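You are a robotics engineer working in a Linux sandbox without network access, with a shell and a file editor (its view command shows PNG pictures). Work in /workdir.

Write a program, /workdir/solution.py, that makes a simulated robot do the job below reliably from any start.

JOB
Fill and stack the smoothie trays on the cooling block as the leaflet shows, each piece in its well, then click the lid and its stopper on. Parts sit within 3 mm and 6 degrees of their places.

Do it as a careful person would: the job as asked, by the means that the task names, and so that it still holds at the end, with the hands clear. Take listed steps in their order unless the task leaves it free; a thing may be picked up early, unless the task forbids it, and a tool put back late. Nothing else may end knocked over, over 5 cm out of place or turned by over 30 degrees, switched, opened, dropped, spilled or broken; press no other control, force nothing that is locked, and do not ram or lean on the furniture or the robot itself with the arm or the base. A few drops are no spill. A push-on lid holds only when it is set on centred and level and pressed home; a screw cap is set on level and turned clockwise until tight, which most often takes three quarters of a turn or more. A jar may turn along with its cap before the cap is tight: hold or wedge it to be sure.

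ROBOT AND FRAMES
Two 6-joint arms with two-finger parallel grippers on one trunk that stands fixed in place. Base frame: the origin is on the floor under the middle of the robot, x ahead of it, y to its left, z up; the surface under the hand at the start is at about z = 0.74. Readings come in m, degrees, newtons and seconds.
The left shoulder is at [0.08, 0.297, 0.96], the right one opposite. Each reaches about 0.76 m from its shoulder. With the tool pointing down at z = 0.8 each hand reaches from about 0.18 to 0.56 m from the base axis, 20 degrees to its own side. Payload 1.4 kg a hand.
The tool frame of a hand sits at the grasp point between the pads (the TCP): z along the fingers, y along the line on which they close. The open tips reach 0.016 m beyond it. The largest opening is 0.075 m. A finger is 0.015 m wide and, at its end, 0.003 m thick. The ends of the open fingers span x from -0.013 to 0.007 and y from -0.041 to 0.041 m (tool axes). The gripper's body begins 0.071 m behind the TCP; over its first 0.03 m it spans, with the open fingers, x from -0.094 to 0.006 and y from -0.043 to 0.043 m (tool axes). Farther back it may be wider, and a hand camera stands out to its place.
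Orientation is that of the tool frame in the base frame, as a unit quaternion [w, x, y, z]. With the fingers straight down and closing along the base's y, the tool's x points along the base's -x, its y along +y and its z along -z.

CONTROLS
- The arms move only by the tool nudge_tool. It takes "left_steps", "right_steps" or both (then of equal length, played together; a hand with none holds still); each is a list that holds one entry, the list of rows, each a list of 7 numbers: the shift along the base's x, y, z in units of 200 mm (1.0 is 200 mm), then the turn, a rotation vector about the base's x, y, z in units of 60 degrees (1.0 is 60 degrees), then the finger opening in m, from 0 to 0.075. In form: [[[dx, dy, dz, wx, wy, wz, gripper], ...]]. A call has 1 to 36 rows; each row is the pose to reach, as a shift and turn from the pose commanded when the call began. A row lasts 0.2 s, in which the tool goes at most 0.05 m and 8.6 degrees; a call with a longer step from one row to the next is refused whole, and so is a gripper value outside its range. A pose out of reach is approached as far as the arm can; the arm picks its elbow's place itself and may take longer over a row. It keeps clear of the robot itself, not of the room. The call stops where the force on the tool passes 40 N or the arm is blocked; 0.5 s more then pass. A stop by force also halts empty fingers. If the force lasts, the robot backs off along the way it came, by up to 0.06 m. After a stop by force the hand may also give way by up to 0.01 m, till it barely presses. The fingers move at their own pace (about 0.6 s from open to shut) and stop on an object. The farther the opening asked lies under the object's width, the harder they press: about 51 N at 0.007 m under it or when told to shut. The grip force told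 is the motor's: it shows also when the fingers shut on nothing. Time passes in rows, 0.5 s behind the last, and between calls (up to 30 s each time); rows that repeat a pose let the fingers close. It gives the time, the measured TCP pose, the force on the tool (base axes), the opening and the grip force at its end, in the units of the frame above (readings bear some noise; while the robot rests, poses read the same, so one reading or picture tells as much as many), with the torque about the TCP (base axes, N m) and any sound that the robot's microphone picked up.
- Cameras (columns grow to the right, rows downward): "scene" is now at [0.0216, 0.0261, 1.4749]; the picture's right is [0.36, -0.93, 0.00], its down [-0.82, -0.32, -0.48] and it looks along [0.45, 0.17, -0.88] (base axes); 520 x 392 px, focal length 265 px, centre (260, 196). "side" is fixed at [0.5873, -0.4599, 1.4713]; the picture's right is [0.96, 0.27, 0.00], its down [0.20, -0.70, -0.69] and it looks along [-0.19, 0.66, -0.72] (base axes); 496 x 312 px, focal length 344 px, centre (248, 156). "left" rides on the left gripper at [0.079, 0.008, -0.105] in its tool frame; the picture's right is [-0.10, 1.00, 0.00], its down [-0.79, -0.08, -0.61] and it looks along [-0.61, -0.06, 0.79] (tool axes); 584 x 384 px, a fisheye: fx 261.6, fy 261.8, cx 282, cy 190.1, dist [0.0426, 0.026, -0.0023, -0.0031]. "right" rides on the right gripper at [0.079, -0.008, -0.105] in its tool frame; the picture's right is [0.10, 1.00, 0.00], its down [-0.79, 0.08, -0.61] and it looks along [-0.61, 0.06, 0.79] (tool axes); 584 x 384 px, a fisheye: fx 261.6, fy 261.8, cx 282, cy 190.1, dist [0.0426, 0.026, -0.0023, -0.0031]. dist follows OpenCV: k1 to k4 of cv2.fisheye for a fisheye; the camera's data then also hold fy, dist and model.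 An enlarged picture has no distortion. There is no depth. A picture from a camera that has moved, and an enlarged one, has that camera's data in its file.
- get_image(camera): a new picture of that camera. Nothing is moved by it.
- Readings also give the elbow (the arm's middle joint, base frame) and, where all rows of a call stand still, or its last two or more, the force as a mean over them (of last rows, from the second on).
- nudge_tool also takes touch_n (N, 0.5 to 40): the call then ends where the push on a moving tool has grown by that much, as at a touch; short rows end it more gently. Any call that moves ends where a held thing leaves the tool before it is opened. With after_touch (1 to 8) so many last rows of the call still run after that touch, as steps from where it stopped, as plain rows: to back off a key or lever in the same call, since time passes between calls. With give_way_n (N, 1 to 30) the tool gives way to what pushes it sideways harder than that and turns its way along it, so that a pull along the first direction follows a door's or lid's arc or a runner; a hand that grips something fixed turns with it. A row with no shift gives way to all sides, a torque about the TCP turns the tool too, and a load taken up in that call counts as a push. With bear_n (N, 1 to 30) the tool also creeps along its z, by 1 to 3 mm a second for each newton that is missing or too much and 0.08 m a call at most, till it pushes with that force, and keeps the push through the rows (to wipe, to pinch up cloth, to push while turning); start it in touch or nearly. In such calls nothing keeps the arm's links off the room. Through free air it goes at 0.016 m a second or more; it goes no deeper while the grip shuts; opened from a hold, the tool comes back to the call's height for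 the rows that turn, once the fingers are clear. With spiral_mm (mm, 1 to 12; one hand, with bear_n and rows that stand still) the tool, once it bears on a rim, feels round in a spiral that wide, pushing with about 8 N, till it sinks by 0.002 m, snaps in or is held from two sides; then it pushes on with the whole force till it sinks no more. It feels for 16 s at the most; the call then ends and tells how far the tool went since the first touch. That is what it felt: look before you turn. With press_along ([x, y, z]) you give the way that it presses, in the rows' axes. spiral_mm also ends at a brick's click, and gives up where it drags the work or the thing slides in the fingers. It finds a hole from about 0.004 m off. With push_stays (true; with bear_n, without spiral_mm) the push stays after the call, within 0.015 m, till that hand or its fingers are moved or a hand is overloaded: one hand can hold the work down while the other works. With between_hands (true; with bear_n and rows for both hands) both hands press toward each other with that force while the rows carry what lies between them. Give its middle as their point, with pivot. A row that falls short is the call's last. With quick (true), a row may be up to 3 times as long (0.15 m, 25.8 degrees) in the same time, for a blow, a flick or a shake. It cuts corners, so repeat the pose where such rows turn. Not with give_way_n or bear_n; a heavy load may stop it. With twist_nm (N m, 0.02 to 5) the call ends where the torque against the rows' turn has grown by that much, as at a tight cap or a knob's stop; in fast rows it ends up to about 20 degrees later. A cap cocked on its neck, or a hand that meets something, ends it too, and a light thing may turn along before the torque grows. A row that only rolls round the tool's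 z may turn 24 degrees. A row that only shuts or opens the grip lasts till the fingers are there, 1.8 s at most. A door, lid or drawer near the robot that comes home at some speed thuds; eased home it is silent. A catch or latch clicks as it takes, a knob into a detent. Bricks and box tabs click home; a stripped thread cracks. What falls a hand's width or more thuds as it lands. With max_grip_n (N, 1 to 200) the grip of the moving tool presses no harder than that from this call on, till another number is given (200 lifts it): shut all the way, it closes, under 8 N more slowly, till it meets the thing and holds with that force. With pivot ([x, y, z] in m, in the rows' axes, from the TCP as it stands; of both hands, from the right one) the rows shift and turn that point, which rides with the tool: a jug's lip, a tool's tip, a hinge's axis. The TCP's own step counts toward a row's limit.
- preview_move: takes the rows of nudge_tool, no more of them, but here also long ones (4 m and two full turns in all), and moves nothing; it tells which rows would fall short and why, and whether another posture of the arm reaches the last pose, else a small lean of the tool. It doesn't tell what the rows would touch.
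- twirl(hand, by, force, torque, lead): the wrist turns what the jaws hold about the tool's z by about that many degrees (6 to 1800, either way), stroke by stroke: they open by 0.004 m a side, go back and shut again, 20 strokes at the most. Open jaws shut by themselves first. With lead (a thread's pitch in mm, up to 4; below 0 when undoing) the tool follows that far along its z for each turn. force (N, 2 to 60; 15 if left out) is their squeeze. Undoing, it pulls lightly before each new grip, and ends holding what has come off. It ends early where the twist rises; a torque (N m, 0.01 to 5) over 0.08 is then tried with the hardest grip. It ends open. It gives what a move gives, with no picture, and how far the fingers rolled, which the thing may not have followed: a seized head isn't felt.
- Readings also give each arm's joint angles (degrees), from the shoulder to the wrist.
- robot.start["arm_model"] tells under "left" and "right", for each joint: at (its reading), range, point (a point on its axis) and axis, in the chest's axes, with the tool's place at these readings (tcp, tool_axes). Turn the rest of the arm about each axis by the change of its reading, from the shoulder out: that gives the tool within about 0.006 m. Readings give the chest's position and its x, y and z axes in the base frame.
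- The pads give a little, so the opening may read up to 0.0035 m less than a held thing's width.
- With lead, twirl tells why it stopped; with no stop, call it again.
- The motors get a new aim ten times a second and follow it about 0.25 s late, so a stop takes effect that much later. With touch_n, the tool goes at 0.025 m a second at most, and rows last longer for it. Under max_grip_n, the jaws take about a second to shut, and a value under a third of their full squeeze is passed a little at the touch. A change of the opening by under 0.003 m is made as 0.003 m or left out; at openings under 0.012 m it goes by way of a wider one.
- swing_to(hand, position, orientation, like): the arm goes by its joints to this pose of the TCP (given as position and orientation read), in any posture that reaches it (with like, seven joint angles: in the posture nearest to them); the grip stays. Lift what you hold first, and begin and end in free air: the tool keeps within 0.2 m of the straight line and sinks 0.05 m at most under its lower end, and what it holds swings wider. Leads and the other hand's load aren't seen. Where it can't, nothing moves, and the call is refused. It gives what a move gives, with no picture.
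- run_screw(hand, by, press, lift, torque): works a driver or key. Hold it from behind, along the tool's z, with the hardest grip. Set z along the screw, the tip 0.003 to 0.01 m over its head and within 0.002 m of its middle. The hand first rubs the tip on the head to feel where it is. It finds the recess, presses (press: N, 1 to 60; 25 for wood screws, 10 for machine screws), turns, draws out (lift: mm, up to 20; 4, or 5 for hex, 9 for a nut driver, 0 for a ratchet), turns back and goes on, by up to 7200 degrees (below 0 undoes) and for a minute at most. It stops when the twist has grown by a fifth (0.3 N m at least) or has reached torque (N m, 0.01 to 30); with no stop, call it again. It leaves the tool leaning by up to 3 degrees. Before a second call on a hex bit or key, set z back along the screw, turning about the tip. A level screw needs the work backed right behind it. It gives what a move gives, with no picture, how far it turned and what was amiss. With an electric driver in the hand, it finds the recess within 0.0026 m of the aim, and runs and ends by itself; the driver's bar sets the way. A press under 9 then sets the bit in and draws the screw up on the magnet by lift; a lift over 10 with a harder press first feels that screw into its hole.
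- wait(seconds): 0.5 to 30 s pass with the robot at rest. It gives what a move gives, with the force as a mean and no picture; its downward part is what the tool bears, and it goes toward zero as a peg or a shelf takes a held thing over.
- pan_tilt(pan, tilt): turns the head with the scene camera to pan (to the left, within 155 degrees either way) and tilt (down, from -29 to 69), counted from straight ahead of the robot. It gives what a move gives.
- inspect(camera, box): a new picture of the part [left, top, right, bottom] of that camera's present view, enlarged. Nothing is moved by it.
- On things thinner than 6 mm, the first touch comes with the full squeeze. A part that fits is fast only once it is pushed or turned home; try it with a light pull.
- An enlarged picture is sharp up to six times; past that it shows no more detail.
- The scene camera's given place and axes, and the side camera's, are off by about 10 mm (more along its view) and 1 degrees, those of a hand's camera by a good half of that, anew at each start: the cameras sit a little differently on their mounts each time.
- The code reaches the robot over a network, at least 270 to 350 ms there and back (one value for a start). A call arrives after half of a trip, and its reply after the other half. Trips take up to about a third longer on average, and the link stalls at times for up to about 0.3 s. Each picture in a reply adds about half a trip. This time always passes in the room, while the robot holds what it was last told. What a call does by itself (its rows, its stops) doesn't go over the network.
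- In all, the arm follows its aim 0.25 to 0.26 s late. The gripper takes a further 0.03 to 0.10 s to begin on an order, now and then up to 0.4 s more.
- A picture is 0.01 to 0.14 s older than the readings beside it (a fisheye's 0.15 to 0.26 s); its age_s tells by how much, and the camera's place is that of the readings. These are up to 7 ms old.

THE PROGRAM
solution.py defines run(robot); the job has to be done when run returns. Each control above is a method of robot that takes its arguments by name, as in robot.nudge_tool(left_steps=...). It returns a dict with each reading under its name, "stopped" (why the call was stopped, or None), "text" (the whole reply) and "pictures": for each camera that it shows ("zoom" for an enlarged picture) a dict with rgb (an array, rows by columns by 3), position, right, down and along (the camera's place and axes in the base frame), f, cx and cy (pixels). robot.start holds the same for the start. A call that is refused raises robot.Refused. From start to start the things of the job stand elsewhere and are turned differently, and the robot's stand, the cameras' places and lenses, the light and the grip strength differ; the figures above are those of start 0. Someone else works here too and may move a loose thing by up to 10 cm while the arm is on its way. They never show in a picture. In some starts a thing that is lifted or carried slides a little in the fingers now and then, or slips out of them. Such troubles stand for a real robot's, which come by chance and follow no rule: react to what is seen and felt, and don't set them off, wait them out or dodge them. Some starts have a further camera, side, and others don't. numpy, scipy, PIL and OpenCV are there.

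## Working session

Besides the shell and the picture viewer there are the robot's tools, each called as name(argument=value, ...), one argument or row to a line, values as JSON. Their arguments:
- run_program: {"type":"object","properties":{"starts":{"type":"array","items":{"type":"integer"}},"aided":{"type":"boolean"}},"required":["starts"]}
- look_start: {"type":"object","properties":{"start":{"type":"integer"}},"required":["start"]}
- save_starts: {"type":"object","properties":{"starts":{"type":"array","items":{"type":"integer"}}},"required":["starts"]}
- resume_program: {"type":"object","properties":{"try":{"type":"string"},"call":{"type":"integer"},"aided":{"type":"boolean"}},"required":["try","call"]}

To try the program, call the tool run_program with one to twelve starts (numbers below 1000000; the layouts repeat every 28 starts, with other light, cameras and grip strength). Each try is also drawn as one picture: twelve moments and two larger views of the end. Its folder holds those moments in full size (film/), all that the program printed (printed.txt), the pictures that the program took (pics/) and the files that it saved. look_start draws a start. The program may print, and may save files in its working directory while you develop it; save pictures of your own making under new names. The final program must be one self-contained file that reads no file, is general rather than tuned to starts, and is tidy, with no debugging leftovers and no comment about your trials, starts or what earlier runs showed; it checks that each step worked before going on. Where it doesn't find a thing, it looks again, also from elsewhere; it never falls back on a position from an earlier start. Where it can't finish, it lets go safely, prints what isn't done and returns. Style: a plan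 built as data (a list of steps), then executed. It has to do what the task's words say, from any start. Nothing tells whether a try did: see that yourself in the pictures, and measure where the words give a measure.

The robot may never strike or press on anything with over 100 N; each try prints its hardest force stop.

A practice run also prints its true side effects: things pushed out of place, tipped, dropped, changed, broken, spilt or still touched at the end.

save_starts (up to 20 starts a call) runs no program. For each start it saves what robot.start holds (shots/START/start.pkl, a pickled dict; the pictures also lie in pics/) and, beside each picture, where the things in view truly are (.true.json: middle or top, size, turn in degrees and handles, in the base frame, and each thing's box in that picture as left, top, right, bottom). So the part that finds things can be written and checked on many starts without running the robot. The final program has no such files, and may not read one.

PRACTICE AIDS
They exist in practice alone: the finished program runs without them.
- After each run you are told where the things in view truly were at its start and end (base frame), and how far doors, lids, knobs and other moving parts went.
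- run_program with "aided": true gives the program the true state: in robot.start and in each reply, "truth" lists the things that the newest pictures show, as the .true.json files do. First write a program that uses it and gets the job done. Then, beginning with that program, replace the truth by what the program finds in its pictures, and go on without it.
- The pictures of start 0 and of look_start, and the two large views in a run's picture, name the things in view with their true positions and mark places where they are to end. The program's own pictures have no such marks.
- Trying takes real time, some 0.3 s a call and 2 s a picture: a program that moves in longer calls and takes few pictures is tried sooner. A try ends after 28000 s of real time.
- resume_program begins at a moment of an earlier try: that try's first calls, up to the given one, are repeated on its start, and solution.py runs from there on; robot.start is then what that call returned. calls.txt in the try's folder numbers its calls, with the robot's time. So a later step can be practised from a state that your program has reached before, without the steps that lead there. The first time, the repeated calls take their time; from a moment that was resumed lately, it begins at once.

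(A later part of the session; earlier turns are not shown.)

```bash
cd /workdir; ls; ls src tools; wc -l src/*
```

```text
pics
runs
shots
solution.py
solution_048.py
solution_051.py
src
src_046
src_051
src_053
start0
states.pkl
tools
v
src:
a_base.py
b_parts.py
c_vision.py
d_chain.py
e_arm.py
f_room.py
g_plan.py
h_skills.py
y_steps.py

tools:
build.py
col.py
dev.py
e1.py
e2.py
e3.py
e4.py
e5.py
e6.py
e7.py
e8.py
ed.py
grade.py
kin0.py
lib.py
lint.py
mont.py
r
rec.py
summ.py
t1.py
t10.py
t11.py
t12.py
t13.py
t14.py
t15.py
t16.py
t17.py
t18.py
t19.py
t2.py
t20.py
t21.py
t22.py
t23.py
t24.py
t25.py
t26.py
t27.py
t28.py
t29.py
t3.py
t30.py
t31.py
t32.py
t33.py
t34.py
t4.py
t40.py
t41.py
t42.py
t43.py
t5.py
t6.py
t7.py
t8.py
t9.py
v0.py
x1.py
x10.py
x11.py
x2.py
x3.py
x4.py
x5.py
x6.py
x7.py
x8.py
x9.py
   110 src/a_base.py
   145 src/b_parts.py
   311 src/c_vision.py
   106 src/d_chain.py
   243 src/e_arm.py
   381 src/f_room.py
   241 src/g_plan.py
   481 src/h_skills.py
    50 src/y_steps.py
  2068 total
```

```bash
cd /workdir; cat src/h_skills.py
```

```text
# ---------------------------------------------------------------- handling

HOVER, LET_GO = 0.04, 0.0025
SEEKING = np.vstack([0 * X, 0 * X, around(0, 0.0015)[[0, 6, 3, 9]], 0 * X, around(0, 0.0028)[[0, 6, 2, 8, 4, 10]]])
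TIPPING, INSET = 0.006, 0.004
CORNERS = np.array(list(product((1, -1), (1, -1), [0])))
PLAY = {**dict.fromkeys(PIECES, np.array([0.0015, 0.0007, 0.0006, 4 * DEG, 6 * DEG, 6 * DEG])),
        "stopper": np.array([0.003, 0.0007, 0.003, 3 * DEG, 14 * DEG, 6 * DEG]),
        **dict.fromkeys((*TRAYS, "lid"), freedom(0.006, 4, 4))}
TOURS = {"left": [("pink tray", 20), ("yellow tray", 70), ("green tray", -70), ("lid", -40), ("lid", 60)],
         "right": [("lid", -70), ("lid", 0), ("lid", 70)]}
SIGHTING_ERROR = np.diag(freedom(0.0008, 0.2, 0.2) ** 2)


class Worker:
    """The two arms and the head, and what they can do together."""

    def __init__(self, robot):
        self.robot = robot
        self.arms = [Arm(robot, side) for side in ARM_BASES]
        self.room = Room(robot)
        self.ready, self.held, self.step, self.clicked = False, None, None, set()
        self.start_afresh()

    def start_afresh(self):
        """Forget what was learnt from the tries at the last step."""
        self.tried, self.felt_thin, self.misses, self.correction = [], [], 0, np.zeros(3)

    def get_ready(self):
        """Calibrate the cameras and the arms; an arm once more if a part that it went by was moved meanwhile."""
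        for arm in self.arms:
            arm.anchor()
            arm.glide(np.linspace(arm.motors, arm.PARKED[arm.side], 20), 0.042)
            arm.find_mount()
        self.room.survey_flats()
        self.room.level_camera()
        self.survey()
        for arm in self.arms:
            for _ in range(3):
                marks = self.room.all(*dict(TOURS[arm.side]))
                self.calibrate(arm)
                self.survey()
                if all(any(apart(mark.kind, mark.pose, now.pose) < 0.003 for now in self.room.all(mark.kind)) for mark in marks):
                    break
        self.ready = True

    def survey(self):
        """Clear the head's view and look over the table, or with a full hand only at the stack."""
        if self.held:
            self.stand_by()
            self.room.follow_stack()
        else:
            for arm in self.arms:
                self.park(arm)
            self.room.survey_flats(self.clicked)
            self.room.survey_small()

    def travel(self, arm, goal, terrain, load=(), clearance=0.018, **options):
        """Go to some joint angles: straight up, over all that is in the way, and straight down."""
        points = np.vstack([hand_points(arm.gap), hand_points(max(arm.opening, arm.gap)), *load])
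        line = np.linspace(arm.motors, goal, int(np.abs(goal - arm.motors).max() / DEG) + 2)
        lift = np.zeros(len(line))
        for _ in range(3):
            lift += (terrain.lift_needed(arm.calibration.tool(raised(line, lift)), points) + clearance).clip(0)
            lift = np.minimum(np.maximum.accumulate(lift), np.maximum.accumulate(lift[::-1])[::-1])
        lift = ndimage.uniform_filter1d(ndimage.maximum_filter1d(lift, 17), 15, mode="nearest")
        path = [raised(line[0], np.linspace(0, lift[0], 8)), raised(line, lift), raised(goal, np.linspace(lift[-1], 0, 8))]
        arm.glide(np.vstack(path), np.r_[[0.018] * 8, [0.04] * len(line), [0.018] * 8], **options)

    def hover(self, arm, pose, load=()):
        """With the other arm out of the way, go to just over a tool pose and anchor the arm for the fine moves that follow."""
        self.park(next(other for other in self.arms if other is not arm))
        self.travel(arm, raised(arm.calibration.joints(pose), HOVER), Terrain(self.room), load)
        if joint_margin(arm.motors) > 0:
            with suppress(self.robot.Refused):
                arm.anchor()

    def park(self, arm):
        if np.abs(arm.motors - arm.PARKED[arm.side]).max() > 15 * DEG:
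            self.travel(arm, arm.PARKED[arm.side], Terrain(self.room), hold=1)

    def vantage(self, arm, place, roll):
        """Joint angles from which the hand camera sees a place well, with the wrist rolled about so."""
        offset = place - ARM_BASES[arm.side]
        azimuth, distance = np.arctan2(offset[1], offset[0]), norm(offset[:2])
        lean, back, rolls = np.array(list(product(np.arange(0, 55, 5) * DEG, np.arange(0, 0.35, 0.02), (roll, roll / 2)))).T
        poses = level(place, azimuth) @ frame(np.outer(-back, X) + 0.095 * Z) @ turn(Y, np.pi - lean) @ turn(Z, rolls)
        joints = arm.calibration.joints(poses)
        seen = (inv(poses @ arm.calibration.mount) @ [*place, 1])[:, :3]
        off_axis = np.arccos(unit(seen) @ unit(np.array([0, -0.25, 1])))
        return joints[np.argmin(5 * norm(seen, axis=1) + 2 * off_axis ** 2 + 0.3 * lean + 0.3 * np.abs(rolls - roll)
                                + 100 * (joint_margin(joints) < 2 * DEG))]

    def calibrate(self, arm):
        """Learn an arm's errors by looking from several sides at parts that the head has measured."""
        arm.calibration = Calibration(ARM_BASES[arm.side], arm.calibration.mount)
        terrain, cast_known = Terrain(self.room), False
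        for kind, roll in TOURS[arm.side]:
            for thing in self.room.all(kind):
                self.travel(arm, self.vantage(arm, thing.place, roll * DEG), terrain, clearance=0.05)
                view = arm.look(around(thing.place, 0.14))
                if not cast_known:
                    view.cast = arm.camera.cast = cast_like(view, self.room.overview)
                    cast_known = True
                found = Fit(thing.pose, 0, None)
                for shift in (0 * X, *around(0, 0.025)[::2]):
                    if found.support < 0.55:
                        again = fit([view], SHAPES[kind], moved(thing.pose, shift), freedom(0.02, 5, 5), 0.025)
                        found = max(found, again, key=support_of)
                if found.support > 0.4:
                    arm.calibration.learn(arm.links, inv(view.pose) @ found.pose, thing.pose, SIGHTING_ERROR + 9 * found.covariance)

    def stand_by(self):
        """Take the held thing to the side of the stack."""
        grasp, arm = self.held, self.held.arm
        aside = self.room.top.place - ARM_BASES[arm.side]
        joints = np.array([0, 33, 85, 62, 0, 0]) * DEG
        joints[AZIMUTH] = np.arctan2(aside[1], aside[0]) + (42 if arm.side == "left" else -42) * DEG
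        joints[ROLL] = arm.motors[ROLL]
        terrain, points = Terrain(self.room), np.vstack([hand_points(arm.gap), grasp.load])
        lift = terrain.lift_needed(arm.calibration.tool(joints), points) + 0.025
        self.travel(arm, raised(joints, max(lift, 0)), terrain, [grasp.load])

    def sight(self, arm, thing, other_views=()):
        """A resting thing's pose as the arm's own camera sees it."""
        room, shape = self.room, SHAPES[thing.kind]
        view = arm.look(around(thing.place, shape.radius + 0.024))
        if thing.kind in SMALL:
            shift = room.spotted(room.without_walls(view, thing.place), thing)
            thing.pose = thing.pose if shift is None else moved(thing.pose, shift)
            may_lie_flat = thing.kind not in LONG or all(norm(thing.place - place) > 0.018 for place in self.felt_thin)
            found = resting_pose([view, *other_views], thing, room.floors(thing.place), may_lie_flat)
            if shift is None and found.support < 0.55:
                room.phantoms.append((thing.kind, thing.place))
                raise Setback(f"the {thing.kind} is no longer where it was")
        else:
            found = fit([view], shape, thing.pose, freedom(0.004, 0.7, 1), 0.008)
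        if found.support < (0.22 if thing is room.top else 0.35):
            raise Setback(f"the {thing.kind} does not look as it did")
        return room.top_up(found.pose) if thing.kind in PIECES else found.pose

    def check_hold(self):
        """Measure with the hand camera how the held thing lies in the fingers. Returns the view."""
        grasp, arm, kind = self.held, self.held.arm, self.held.thing.kind
        place = transform(arm.tool, grasp.point)
        view = arm.look(around(place, SHAPES[kind].radius + 0.015))
        if kind in PIECES:
            self.room.without_walls(view, place)
        eye, view.pose = view.pose, inv(arm.tool) @ view.pose
        found = fit([view], SHAPES[kind], inv(grasp.hold), PLAY[kind], 0.006 if kind in SMALL else 0.012)
        if found.support < 0.3:
            grasp.onward = None
            raise Setback(f"the {kind} is not in the hand as it should be")
        grasp.hold, view.pose = inv(found.pose), eye
        return view

    def watch_hold(self):
        """Measure with the head where the held tray or lid is, which also takes up what the arm is off by."""
        self.check_hold()
        grasp, thing = self.held, self.held.thing
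        expected = grasp.arm.tool @ inv(grasp.hold)
        view = self.room.look(around(expected[:3, 3] - 0.015 * Z, 0.125))
        found = fit([view], SHAPES[thing.kind], expected, freedom(0.003, 1, 1.5, 0.002), 0.008)
        if found.support > 0.25:
            grasp.hold = inv(found.pose) @ grasp.arm.tool
        return view, grasp.arm.tool @ inv(grasp.hold)

    def terrain_around(self, thing):
        return Terrain(self.room, thing if thing.kind in SMALL else None)

    def choose(self, things, seat):
        """The handiest grasp on any of some things."""
        grasps = []
        for thing in sorted(things, key=lambda thing: norm(thing.place - self.room.top.place)):
            terrain, tries = self.terrain_around(thing), sum(norm(pose[:3, 3] - thing.place) < 0.03 for pose in self.tried)
            for arm in self.arms:
                grasps.append(best_grasp(arm, terrain, thing, seat, self.tried))
                grasps[-1].cost += 2 * tries
                if grasps[-1].cost < 2.5:
                    return grasps[-1]
        best = min(grasps, key=lambda grasp: grasp.cost)
        if np.isinf(best.cost):
            raise Setback(f"no {best.thing.kind} is within reach")
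        return best

    def choose_roughly(self, things, seat):
        """A first grasp on things seen from afar, which may lie higher than they seem to."""
        for _ in range(3):
            with suppress(Setback):
                return self.choose(things, seat)
            for thing in things:
                thing.pose = moved(thing.pose, 0.006 * unit(self.room.eye[:3, 3] - thing.place))
        return self.choose(things, seat)

    def approach(self, grasp, seat):
        """Hover over a thing and look at it again from close by, till the grasp planned from there holds good."""
        room, thing, failed = self.room, grasp.thing, self.tried
        head_views = [room.without_walls(room.look(around(thing.place, 0.03)), thing.place)] if thing.kind in SMALL else []
        head_views = [view for view in head_views if room.spotted(view, thing) is not None]
        for attempt in range(4):
            arm, planned, grasp.arm.opening = grasp.arm, grasp, grasp.opening
            self.tried = [*failed, planned.pose]
            self.hover(arm, planned.pose)
            thing.pose = self.sight(arm, thing, head_views)
            grasp = best_grasp(arm, self.terrain_around(thing), thing, seat, failed, planned.pose, 1 + 2 * attempt)
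            shift, spin = difference(grasp.pose, planned.pose)
            if grasp.cost > planned.cost + 10:
                grasp = self.choose([thing], seat)
            elif norm(shift) < 0.012 and norm(spin) < (20 + 5 * attempt) * DEG:
                return grasp
        raise Setback(f"no steady grasp was found for the {thing.kind}")

    def grip_fault(self, grasp):
        """What the shut fingers' gap and force show to be amiss. A long piece on its side looks flat, but is thinner."""
        arm, thing = grasp.arm, grasp.thing
        if thing.kind == "stopper" and arm.gap > 0.016:
            grasp.width, grasp.onward = FLANGE_WIDTH, None
        if abs(arm.gap + 0.0015 - grasp.width) > (0.0022 if thing.kind in TRAYS else 0.005) or arm.grip_force < 2 * NO_GRIP:
            return f"the fingers did not close on the {thing.kind}"
        if thing.kind in LONG and tilt_of(thing.pose) < 10 * DEG and arm.gap < 0.0178 < grasp.width:
            self.felt_thin.append(thing.place)
            return f"the {thing.kind} lies on its side"
        return None

    def pick(self, grasp, seat):
        grasp = self.approach(grasp, seat)
        arm, thing, grip = grasp.arm, grasp.thing, GRIPS[grasp.thing.kind]
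        arm.opening = grasp.opening
        arm.poise(grasp.pose, grip.point, 0.019)
        arm.settle(moved(grasp.pose, 0.017 * Z), grip.point, 0.0025, rounds=3)
        if arm.settle(grasp.pose, grip.point, 0.001, rounds=3) > 0.004:
            arm.rise(0.02)
            raise Setback(f"the fingers did not get round the {thing.kind}")
        arm.settle(grasp.pose, grip.point, 0.001, rounds=2)
        arm.shut(grip.force, max(grasp.width + 0.002 * (tilt_of(thing.pose) > 15 * DEG), grip.width))
        if fault := self.grip_fault(grasp):
            arm.open(grasp.opening)
            arm.rise(0.02)
            raise Setback(fault)
        grasp.hold = grasp.hold @ frame((transform(inv(grasp.pose) @ arm.tool, grip.point) - grip.point) * [1, 0, 1])
        self.held, self.felt_thin, arm.clicked = grasp, [], False
        self.room.things.remove(thing)
        arm.rise(0.02)
        self.check_hold()

    def handiest(self, goals, costs=0):
        """The best of some goal poses for the held thing, unless it has shifted so in the fingers that none will do."""
        grasp = self.held
        poses = moved(goals @ grasp.hold, LET_GO * (grasp.thing.kind in PIECES) * Z)
        costs = costs + pose_costs(grasp.arm, Terrain(self.room), poses, grasp.opening)
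        if not costs.min() < (grasp.onward or np.inf) + 7:
            grasp.onward = None
            raise Setback(f"the {grasp.thing.kind} can't be put down as it is held")
        return goals[costs.argmin()]

    def carry(self, goals, costs=0):
        """Take the held thing to just over the handiest of some goal poses, and return that one."""
        grasp, goal = self.held, self.handiest(goals, costs)
        self.hover(grasp.arm, goal @ grasp.hold, [grasp.load])
        return goal

    def lower(self, goal, height, tolerance, rounds=5, foot=(0, 0, 0)):
        """Creep until the held thing, or a given point of it, is at a height over its goal. Returns the miss."""
        grasp = self.held
        radius = max(SHAPES[grasp.thing.kind].radius, 0.02)
        return grasp.arm.settle(moved(goal @ grasp.hold, height * Z), transform(inv(grasp.hold), foot), tolerance, rounds, radius)

    def release(self):
        grasp, self.held = self.held, None
        self.room.things.append(Thing(grasp.thing.kind, grasp.arm.tool @ inv(grasp.hold)))
        grasp.arm.open(grasp.opening)
        grasp.arm.rise(0.018)

    def set_down(self):
        """Put the held part where the left arm can take it well."""
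        grasp, thing, self.held.onward = self.held, self.held.thing, None
        goal = self.carry(*relay_poses(grasp, self.room))
        self.room.relays.append((goal[:3, 3], np.cross(goal[:3, :3] @ np.cross(thing.pose[2, :3], Z), Z)))
        with suppress(Setback):
            self.check_hold()
        grasp.arm.poise(goal @ grasp.hold, grasp.point, 0.012)
        self.lower(goal, 0.002 * (thing.kind != "stopper"), 0.0015, rounds=3)
        self.release()

    def put_back(self):
        """Let go of the held thing where it was taken."""
        grasp, arm = self.held, self.held.arm
        self.hover(arm, grasp.pose, [grasp.load])
        arm.poise(grasp.pose, TIPS, 0.005)
        self.release()

    def aim(self, seat):
        """A seat's pose as the holding hand's camera sees it."""
        top, arm = self.room.top, self.held.arm
        seen = inv(arm.calibration.camera(arm.links)) @ self.sight(arm, top)
        arm.calibration.learn(arm.links, seen, top.pose, 2 * SIGHTING_ERROR)
        self.check_hold()
        return arm.calibration.camera(arm.links) @ seen @ inv(top.pose) @ seat

    def fill(self, seat):
        """Lay the held piece into its well, with the fingertips kept just clear of the well's ridge."""
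        grasp, arm, miss = self.held, self.held.arm, 0
        for height, tolerance, rounds in ((0.007, 0.002, 2), (LET_GO, 0.0009, 4), (LET_GO, 0.0009, 6)):
            goal = moved(self.aim(seat), self.correction)
            self.handiest(seat[None])
            shift, spin = difference(goal @ grasp.hold, arm.tool)
            if norm(shift) > 0.02 or norm(spin) > 5 * DEG:
                arm.poise(goal @ grasp.hold, grasp.point, 0.013)
            ridge = WELL_RIDGE_Z - WELL_FLOOR_Z - drop_of(grasp.thing.kind, np.eye(4))
            clear = ridge + 0.0025 - transform(grasp.hold, np.vstack(finger_solids(arm.gap)))[:, 2].min()
            miss = self.lower(goal, max(height, clear) + 0.0012 * (miss > 1.5), tolerance, rounds) / tolerance
        if miss > 3:
            raise Setback(f"the {grasp.thing.kind} did not get down into its well")
        self.release()

    def nest(self, seat):
        """Dip a corner of the held tray or lid into the rim below, draw it against that rim's walls and lay it level."""
        grasp, arm, kind, top = self.held, self.held.arm, self.held.thing.kind, self.room.top
        view, pose = self.watch_hold()
        view.hidden = view.cover([np.vstack(BODIES[kind])], pose)
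        below = fit([view], SHAPES[top.kind], top.pose, freedom(0.003, 0.1, 1, 0.0003), 0.004)
        if below.support < 0.2 or norm(difference(below.pose, top.pose)[0]) > 0.005:
            raise Setback(f"the {top.kind} is no longer where it was")
        corner = CORNERS[np.argsort(-CORNERS @ grasp.hold[:3, 3])[self.misses % 4]]
        self.misses += 1
        foot = corner * [*RIM_HALF - WALL, 0] - drop_of(kind, np.eye(4)) * Z
        tipped = seat @ frame(foot, rotation(np.cross(Z, corner * TIPPING / [*2 * RIM_HALF, 1]))) @ frame(-foot)
        outward = seat[:3, :3] @ corner
        arm.poise(tipped @ grasp.hold, transform(inv(grasp.hold), foot), 0.017)
        self.lower(moved(tipped, -INSET * outward), 0.010, 0.002, 3, foot)
        self.watch_hold()
        self.lower(moved(tipped, -INSET * outward), FOOT[kind] - 0.004, 0.001, 4, foot)
        self.lower(tipped, FOOT[kind] - 0.004, 0.001, 1, foot)
        arm.push(arm.motors, transform(inv(grasp.hold), foot), 1.6 * outward)
        shift = (transform(arm.tool @ inv(grasp.hold), foot) - transform(seat, foot)) * [1, 1, 0]
        target = moved(seat, shift) @ grasp.hold
        arm.push(arm.calibration.joints(target), TIPS, outward - 6 * Z)
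        return target, outward

    def stack(self, seat):
        """Nest the held tray, and ease it back from the walls to the middle of the rim below."""
        grasp, arm = self.held, self.held.arm
        target, outward = self.nest(seat)
        arm.push(arm.calibration.joints(target), TIPS, 0 * Z)
        self.lower(moved(arm.tool @ inv(grasp.hold), -TRAY_SLACK * outward), 0.001, 0.0005, 4)
        self.release()

    def click_home(self, target):
        """Press the held part down, and let go of it once it has clicked."""
        grasp, kind = self.held, self.held.thing.kind
        grasp.arm.press(target, grasp.point)
        if not grasp.arm.clicked:
            grasp.arm.rise(0.015)
            raise Setback(f"the {kind} did not click")
        self.clicked.add(kind)
        self.release()

    def close(self, seat):
        self.click_home(self.nest(seat)[0])

    def sight_hole(self, goal):
        """The mouth of the lid's hole, measured in the same close view as the held stopper."""
        view, grasp = self.check_hold(), self.held
        stopper = view.cover(BODIES["stopper"], grasp.arm.tool @ inv(grasp.hold))
        view.hidden |= ndimage.binary_dilation(stopper, iterations=6)
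        return fit([view], KNOB, goal, freedom(0.002, 0.1, 0.01), 0.003).pose

    def plug(self, seat):
        """Put the held stopper's peg into the lid's hole, aiming a little differently after each miss, and press it home."""
        grasp, arm, goal, peg = self.held, self.held.arm, self.aim(seat), FOOT["stopper"]
        for _ in range(4):
            arm.poise(goal @ grasp.hold, grasp.point, peg + 0.010)
            self.lower(goal, peg + 0.004, 0.0015, 3, -peg * Z)
            aside = SEEKING[self.misses % len(SEEKING)] - arm.drift(grasp.point, 0.002)
            self.misses += 1
            goal = self.sight_hole(goal)
            self.lower(moved(goal, aside), peg + 0.002, 0.0004, 8, -peg * Z)
            arm.dip()
            goal = self.sight_hole(goal)
            tip = transform(inv(goal) @ arm.tool @ inv(grasp.hold), -peg * Z)
            if tip[2] < -0.0022 or arm.clicked:
                return self.click_home(goal @ grasp.hold)
            arm.rise(0.012)
        raise Setback("the stopper missed its hole")

    def recover(self):
        """After a setback: get the arms in hand again, and open any fingers that have nothing left to hold."""
        grasp = self.held
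        if grasp and grasp.arm.clicked:
            self.clicked.add(grasp.thing.kind)
            self.held = None
        elif grasp:
            grasp.arm.rest(hold=5)
            if grasp.arm.gap < max(0.3 * grasp.width, grasp.width - 0.008) or grasp.arm.grip_force < NO_GRIP:
                self.held = None
        for arm in self.arms:
            if arm.shut_from and not self.held:
                arm.open(arm.shut_from)
            arm.back_off()

    def leave(self):
        """Put back what is held and take the hands away."""
        for _ in range(3):
            with suppress(Setback, self.robot.Refused):
                self.recover()
                if self.held:
                    self.put_back()
        for arm in self.arms:
            with suppress(Setback, self.robot.Refused):
                self.park(arm)

    def is_done(self, step, was_done):
        room = self.room
        if step.action != "fill":
            return step.part in (room.stacked if step.action == "stack" else self.clicked)
        if step.onto != room.top.kind:
            return step.onto in room.stacked
        if any(room.on_stack(flat) for flat in room.all(*RISE) if flat is not room.top):
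            return was_done
        return room.sits(step.part, seat_of(step, room.top.pose), 1.2 if was_done else 1.0)

    def search(self, kind):
        """Look for a missing part with the head turned other ways, then with the hand cameras behind the stack."""
        room, found = self.room, self.room.search(kind)
        for arm, way in product(self.arms, around(0, 0.13)[::3]) if kind in SMALL else ():
            if not found:
                place = (room.top.place + way) * [1, 1, 0] + BOARD_Z * Z
                self.survey()
                self.travel(arm, raised(self.vantage(arm, place, 0), 0.13), Terrain(room))
                seen = room.find_small(arm.look(around(place, 0.15)), expected=True)
                found = [thing for thing in seen if thing.kind == kind and thing.support > SURE and norm(thing.place - place) < 0.16]
        room.things = distinct(found + room.things)
        return [thing for thing in found if thing in room.things]

    def look_into_stack(self):
        """Look behind the top tray's walls, where the head does not see, with a hand camera."""
        room, arm = self.room, self.arms[0]
        for roll in (-90, 90):
            self.travel(arm, self.vantage(arm, room.top.place + 0.02 * Z, roll * DEG), Terrain(room))
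            found = distinct(room.find_on_stack(arm.look(around(room.top.place, 0.115)))[1])
            room.things += [thing for thing in found if all(norm(thing.place - other.place) > 0.019 for other in room.all(*PIECES))]

    def fetch(self, plan, todo):
        """Pick up the part for the next step, but before that any piece that lies astray on the stack."""
        room, top = self.room, self.room.top
        seats = {step: seat_of(step, top.pose) for step in plan if step.onto == top.kind}
        taken = [(step.part, seat[:3, 3]) for step, seat in seats.items() if step.well and step not in todo]

        def loose(kinds, support):
            return [thing for thing in room.all(*kinds) if thing.support > support
                    and not any(kind == thing.kind and norm(thing.place - place) < 0.012 for kind, place in taken)]

        if top.kind in TRAYS and any(len(loose([kind], SURE)) < sum(step.part == kind for step in todo) for kind in PIECES):
            self.look_into_stack()
        things = list(filter(room.on_stack, loose(PIECES, SURE)))[:1]
        if things:
            self.step = min((step for step in seats if step in todo and step.part == things[0].kind),
                            key=lambda step: norm(seats[step][:3, 3] - things[0].place), default=None)
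            miss = (things[0].place - seats.get(self.step, top.pose)[:3, 3])
            if norm(miss) < 0.005:
                self.correction = (self.correction - miss * [0.4, 0.4, 0]).clip(-0.0015, 0.0015)
        else:
            self.step, kind = todo[0], todo[0].part
            things = (loose([kind], SURE) or self.search(kind) or loose([kind], LIKELY))[:sum(step.part == kind for step in todo)]
            if not things:
                raise Setback(f"no {kind} is in sight")
        self.pick(self.choose_roughly(things, seats.get(self.step)), seats.get(self.step))

    def attempt(self, plan, todo):
        """One try at getting on with the steps that are still to do."""
        if not self.held:
            self.fetch(plan, todo)
        self.held.tries += 1
        if self.held.onward and self.held.tries <= 3:
            seats = turned_copies(self.step.part, seat_of(self.step, self.room.top.pose))
            getattr(self, self.step.action)(self.carry(seats))
        elif self.held.thing.kind in TRAYS:
            self.put_back()
        else:
            self.set_down()
```

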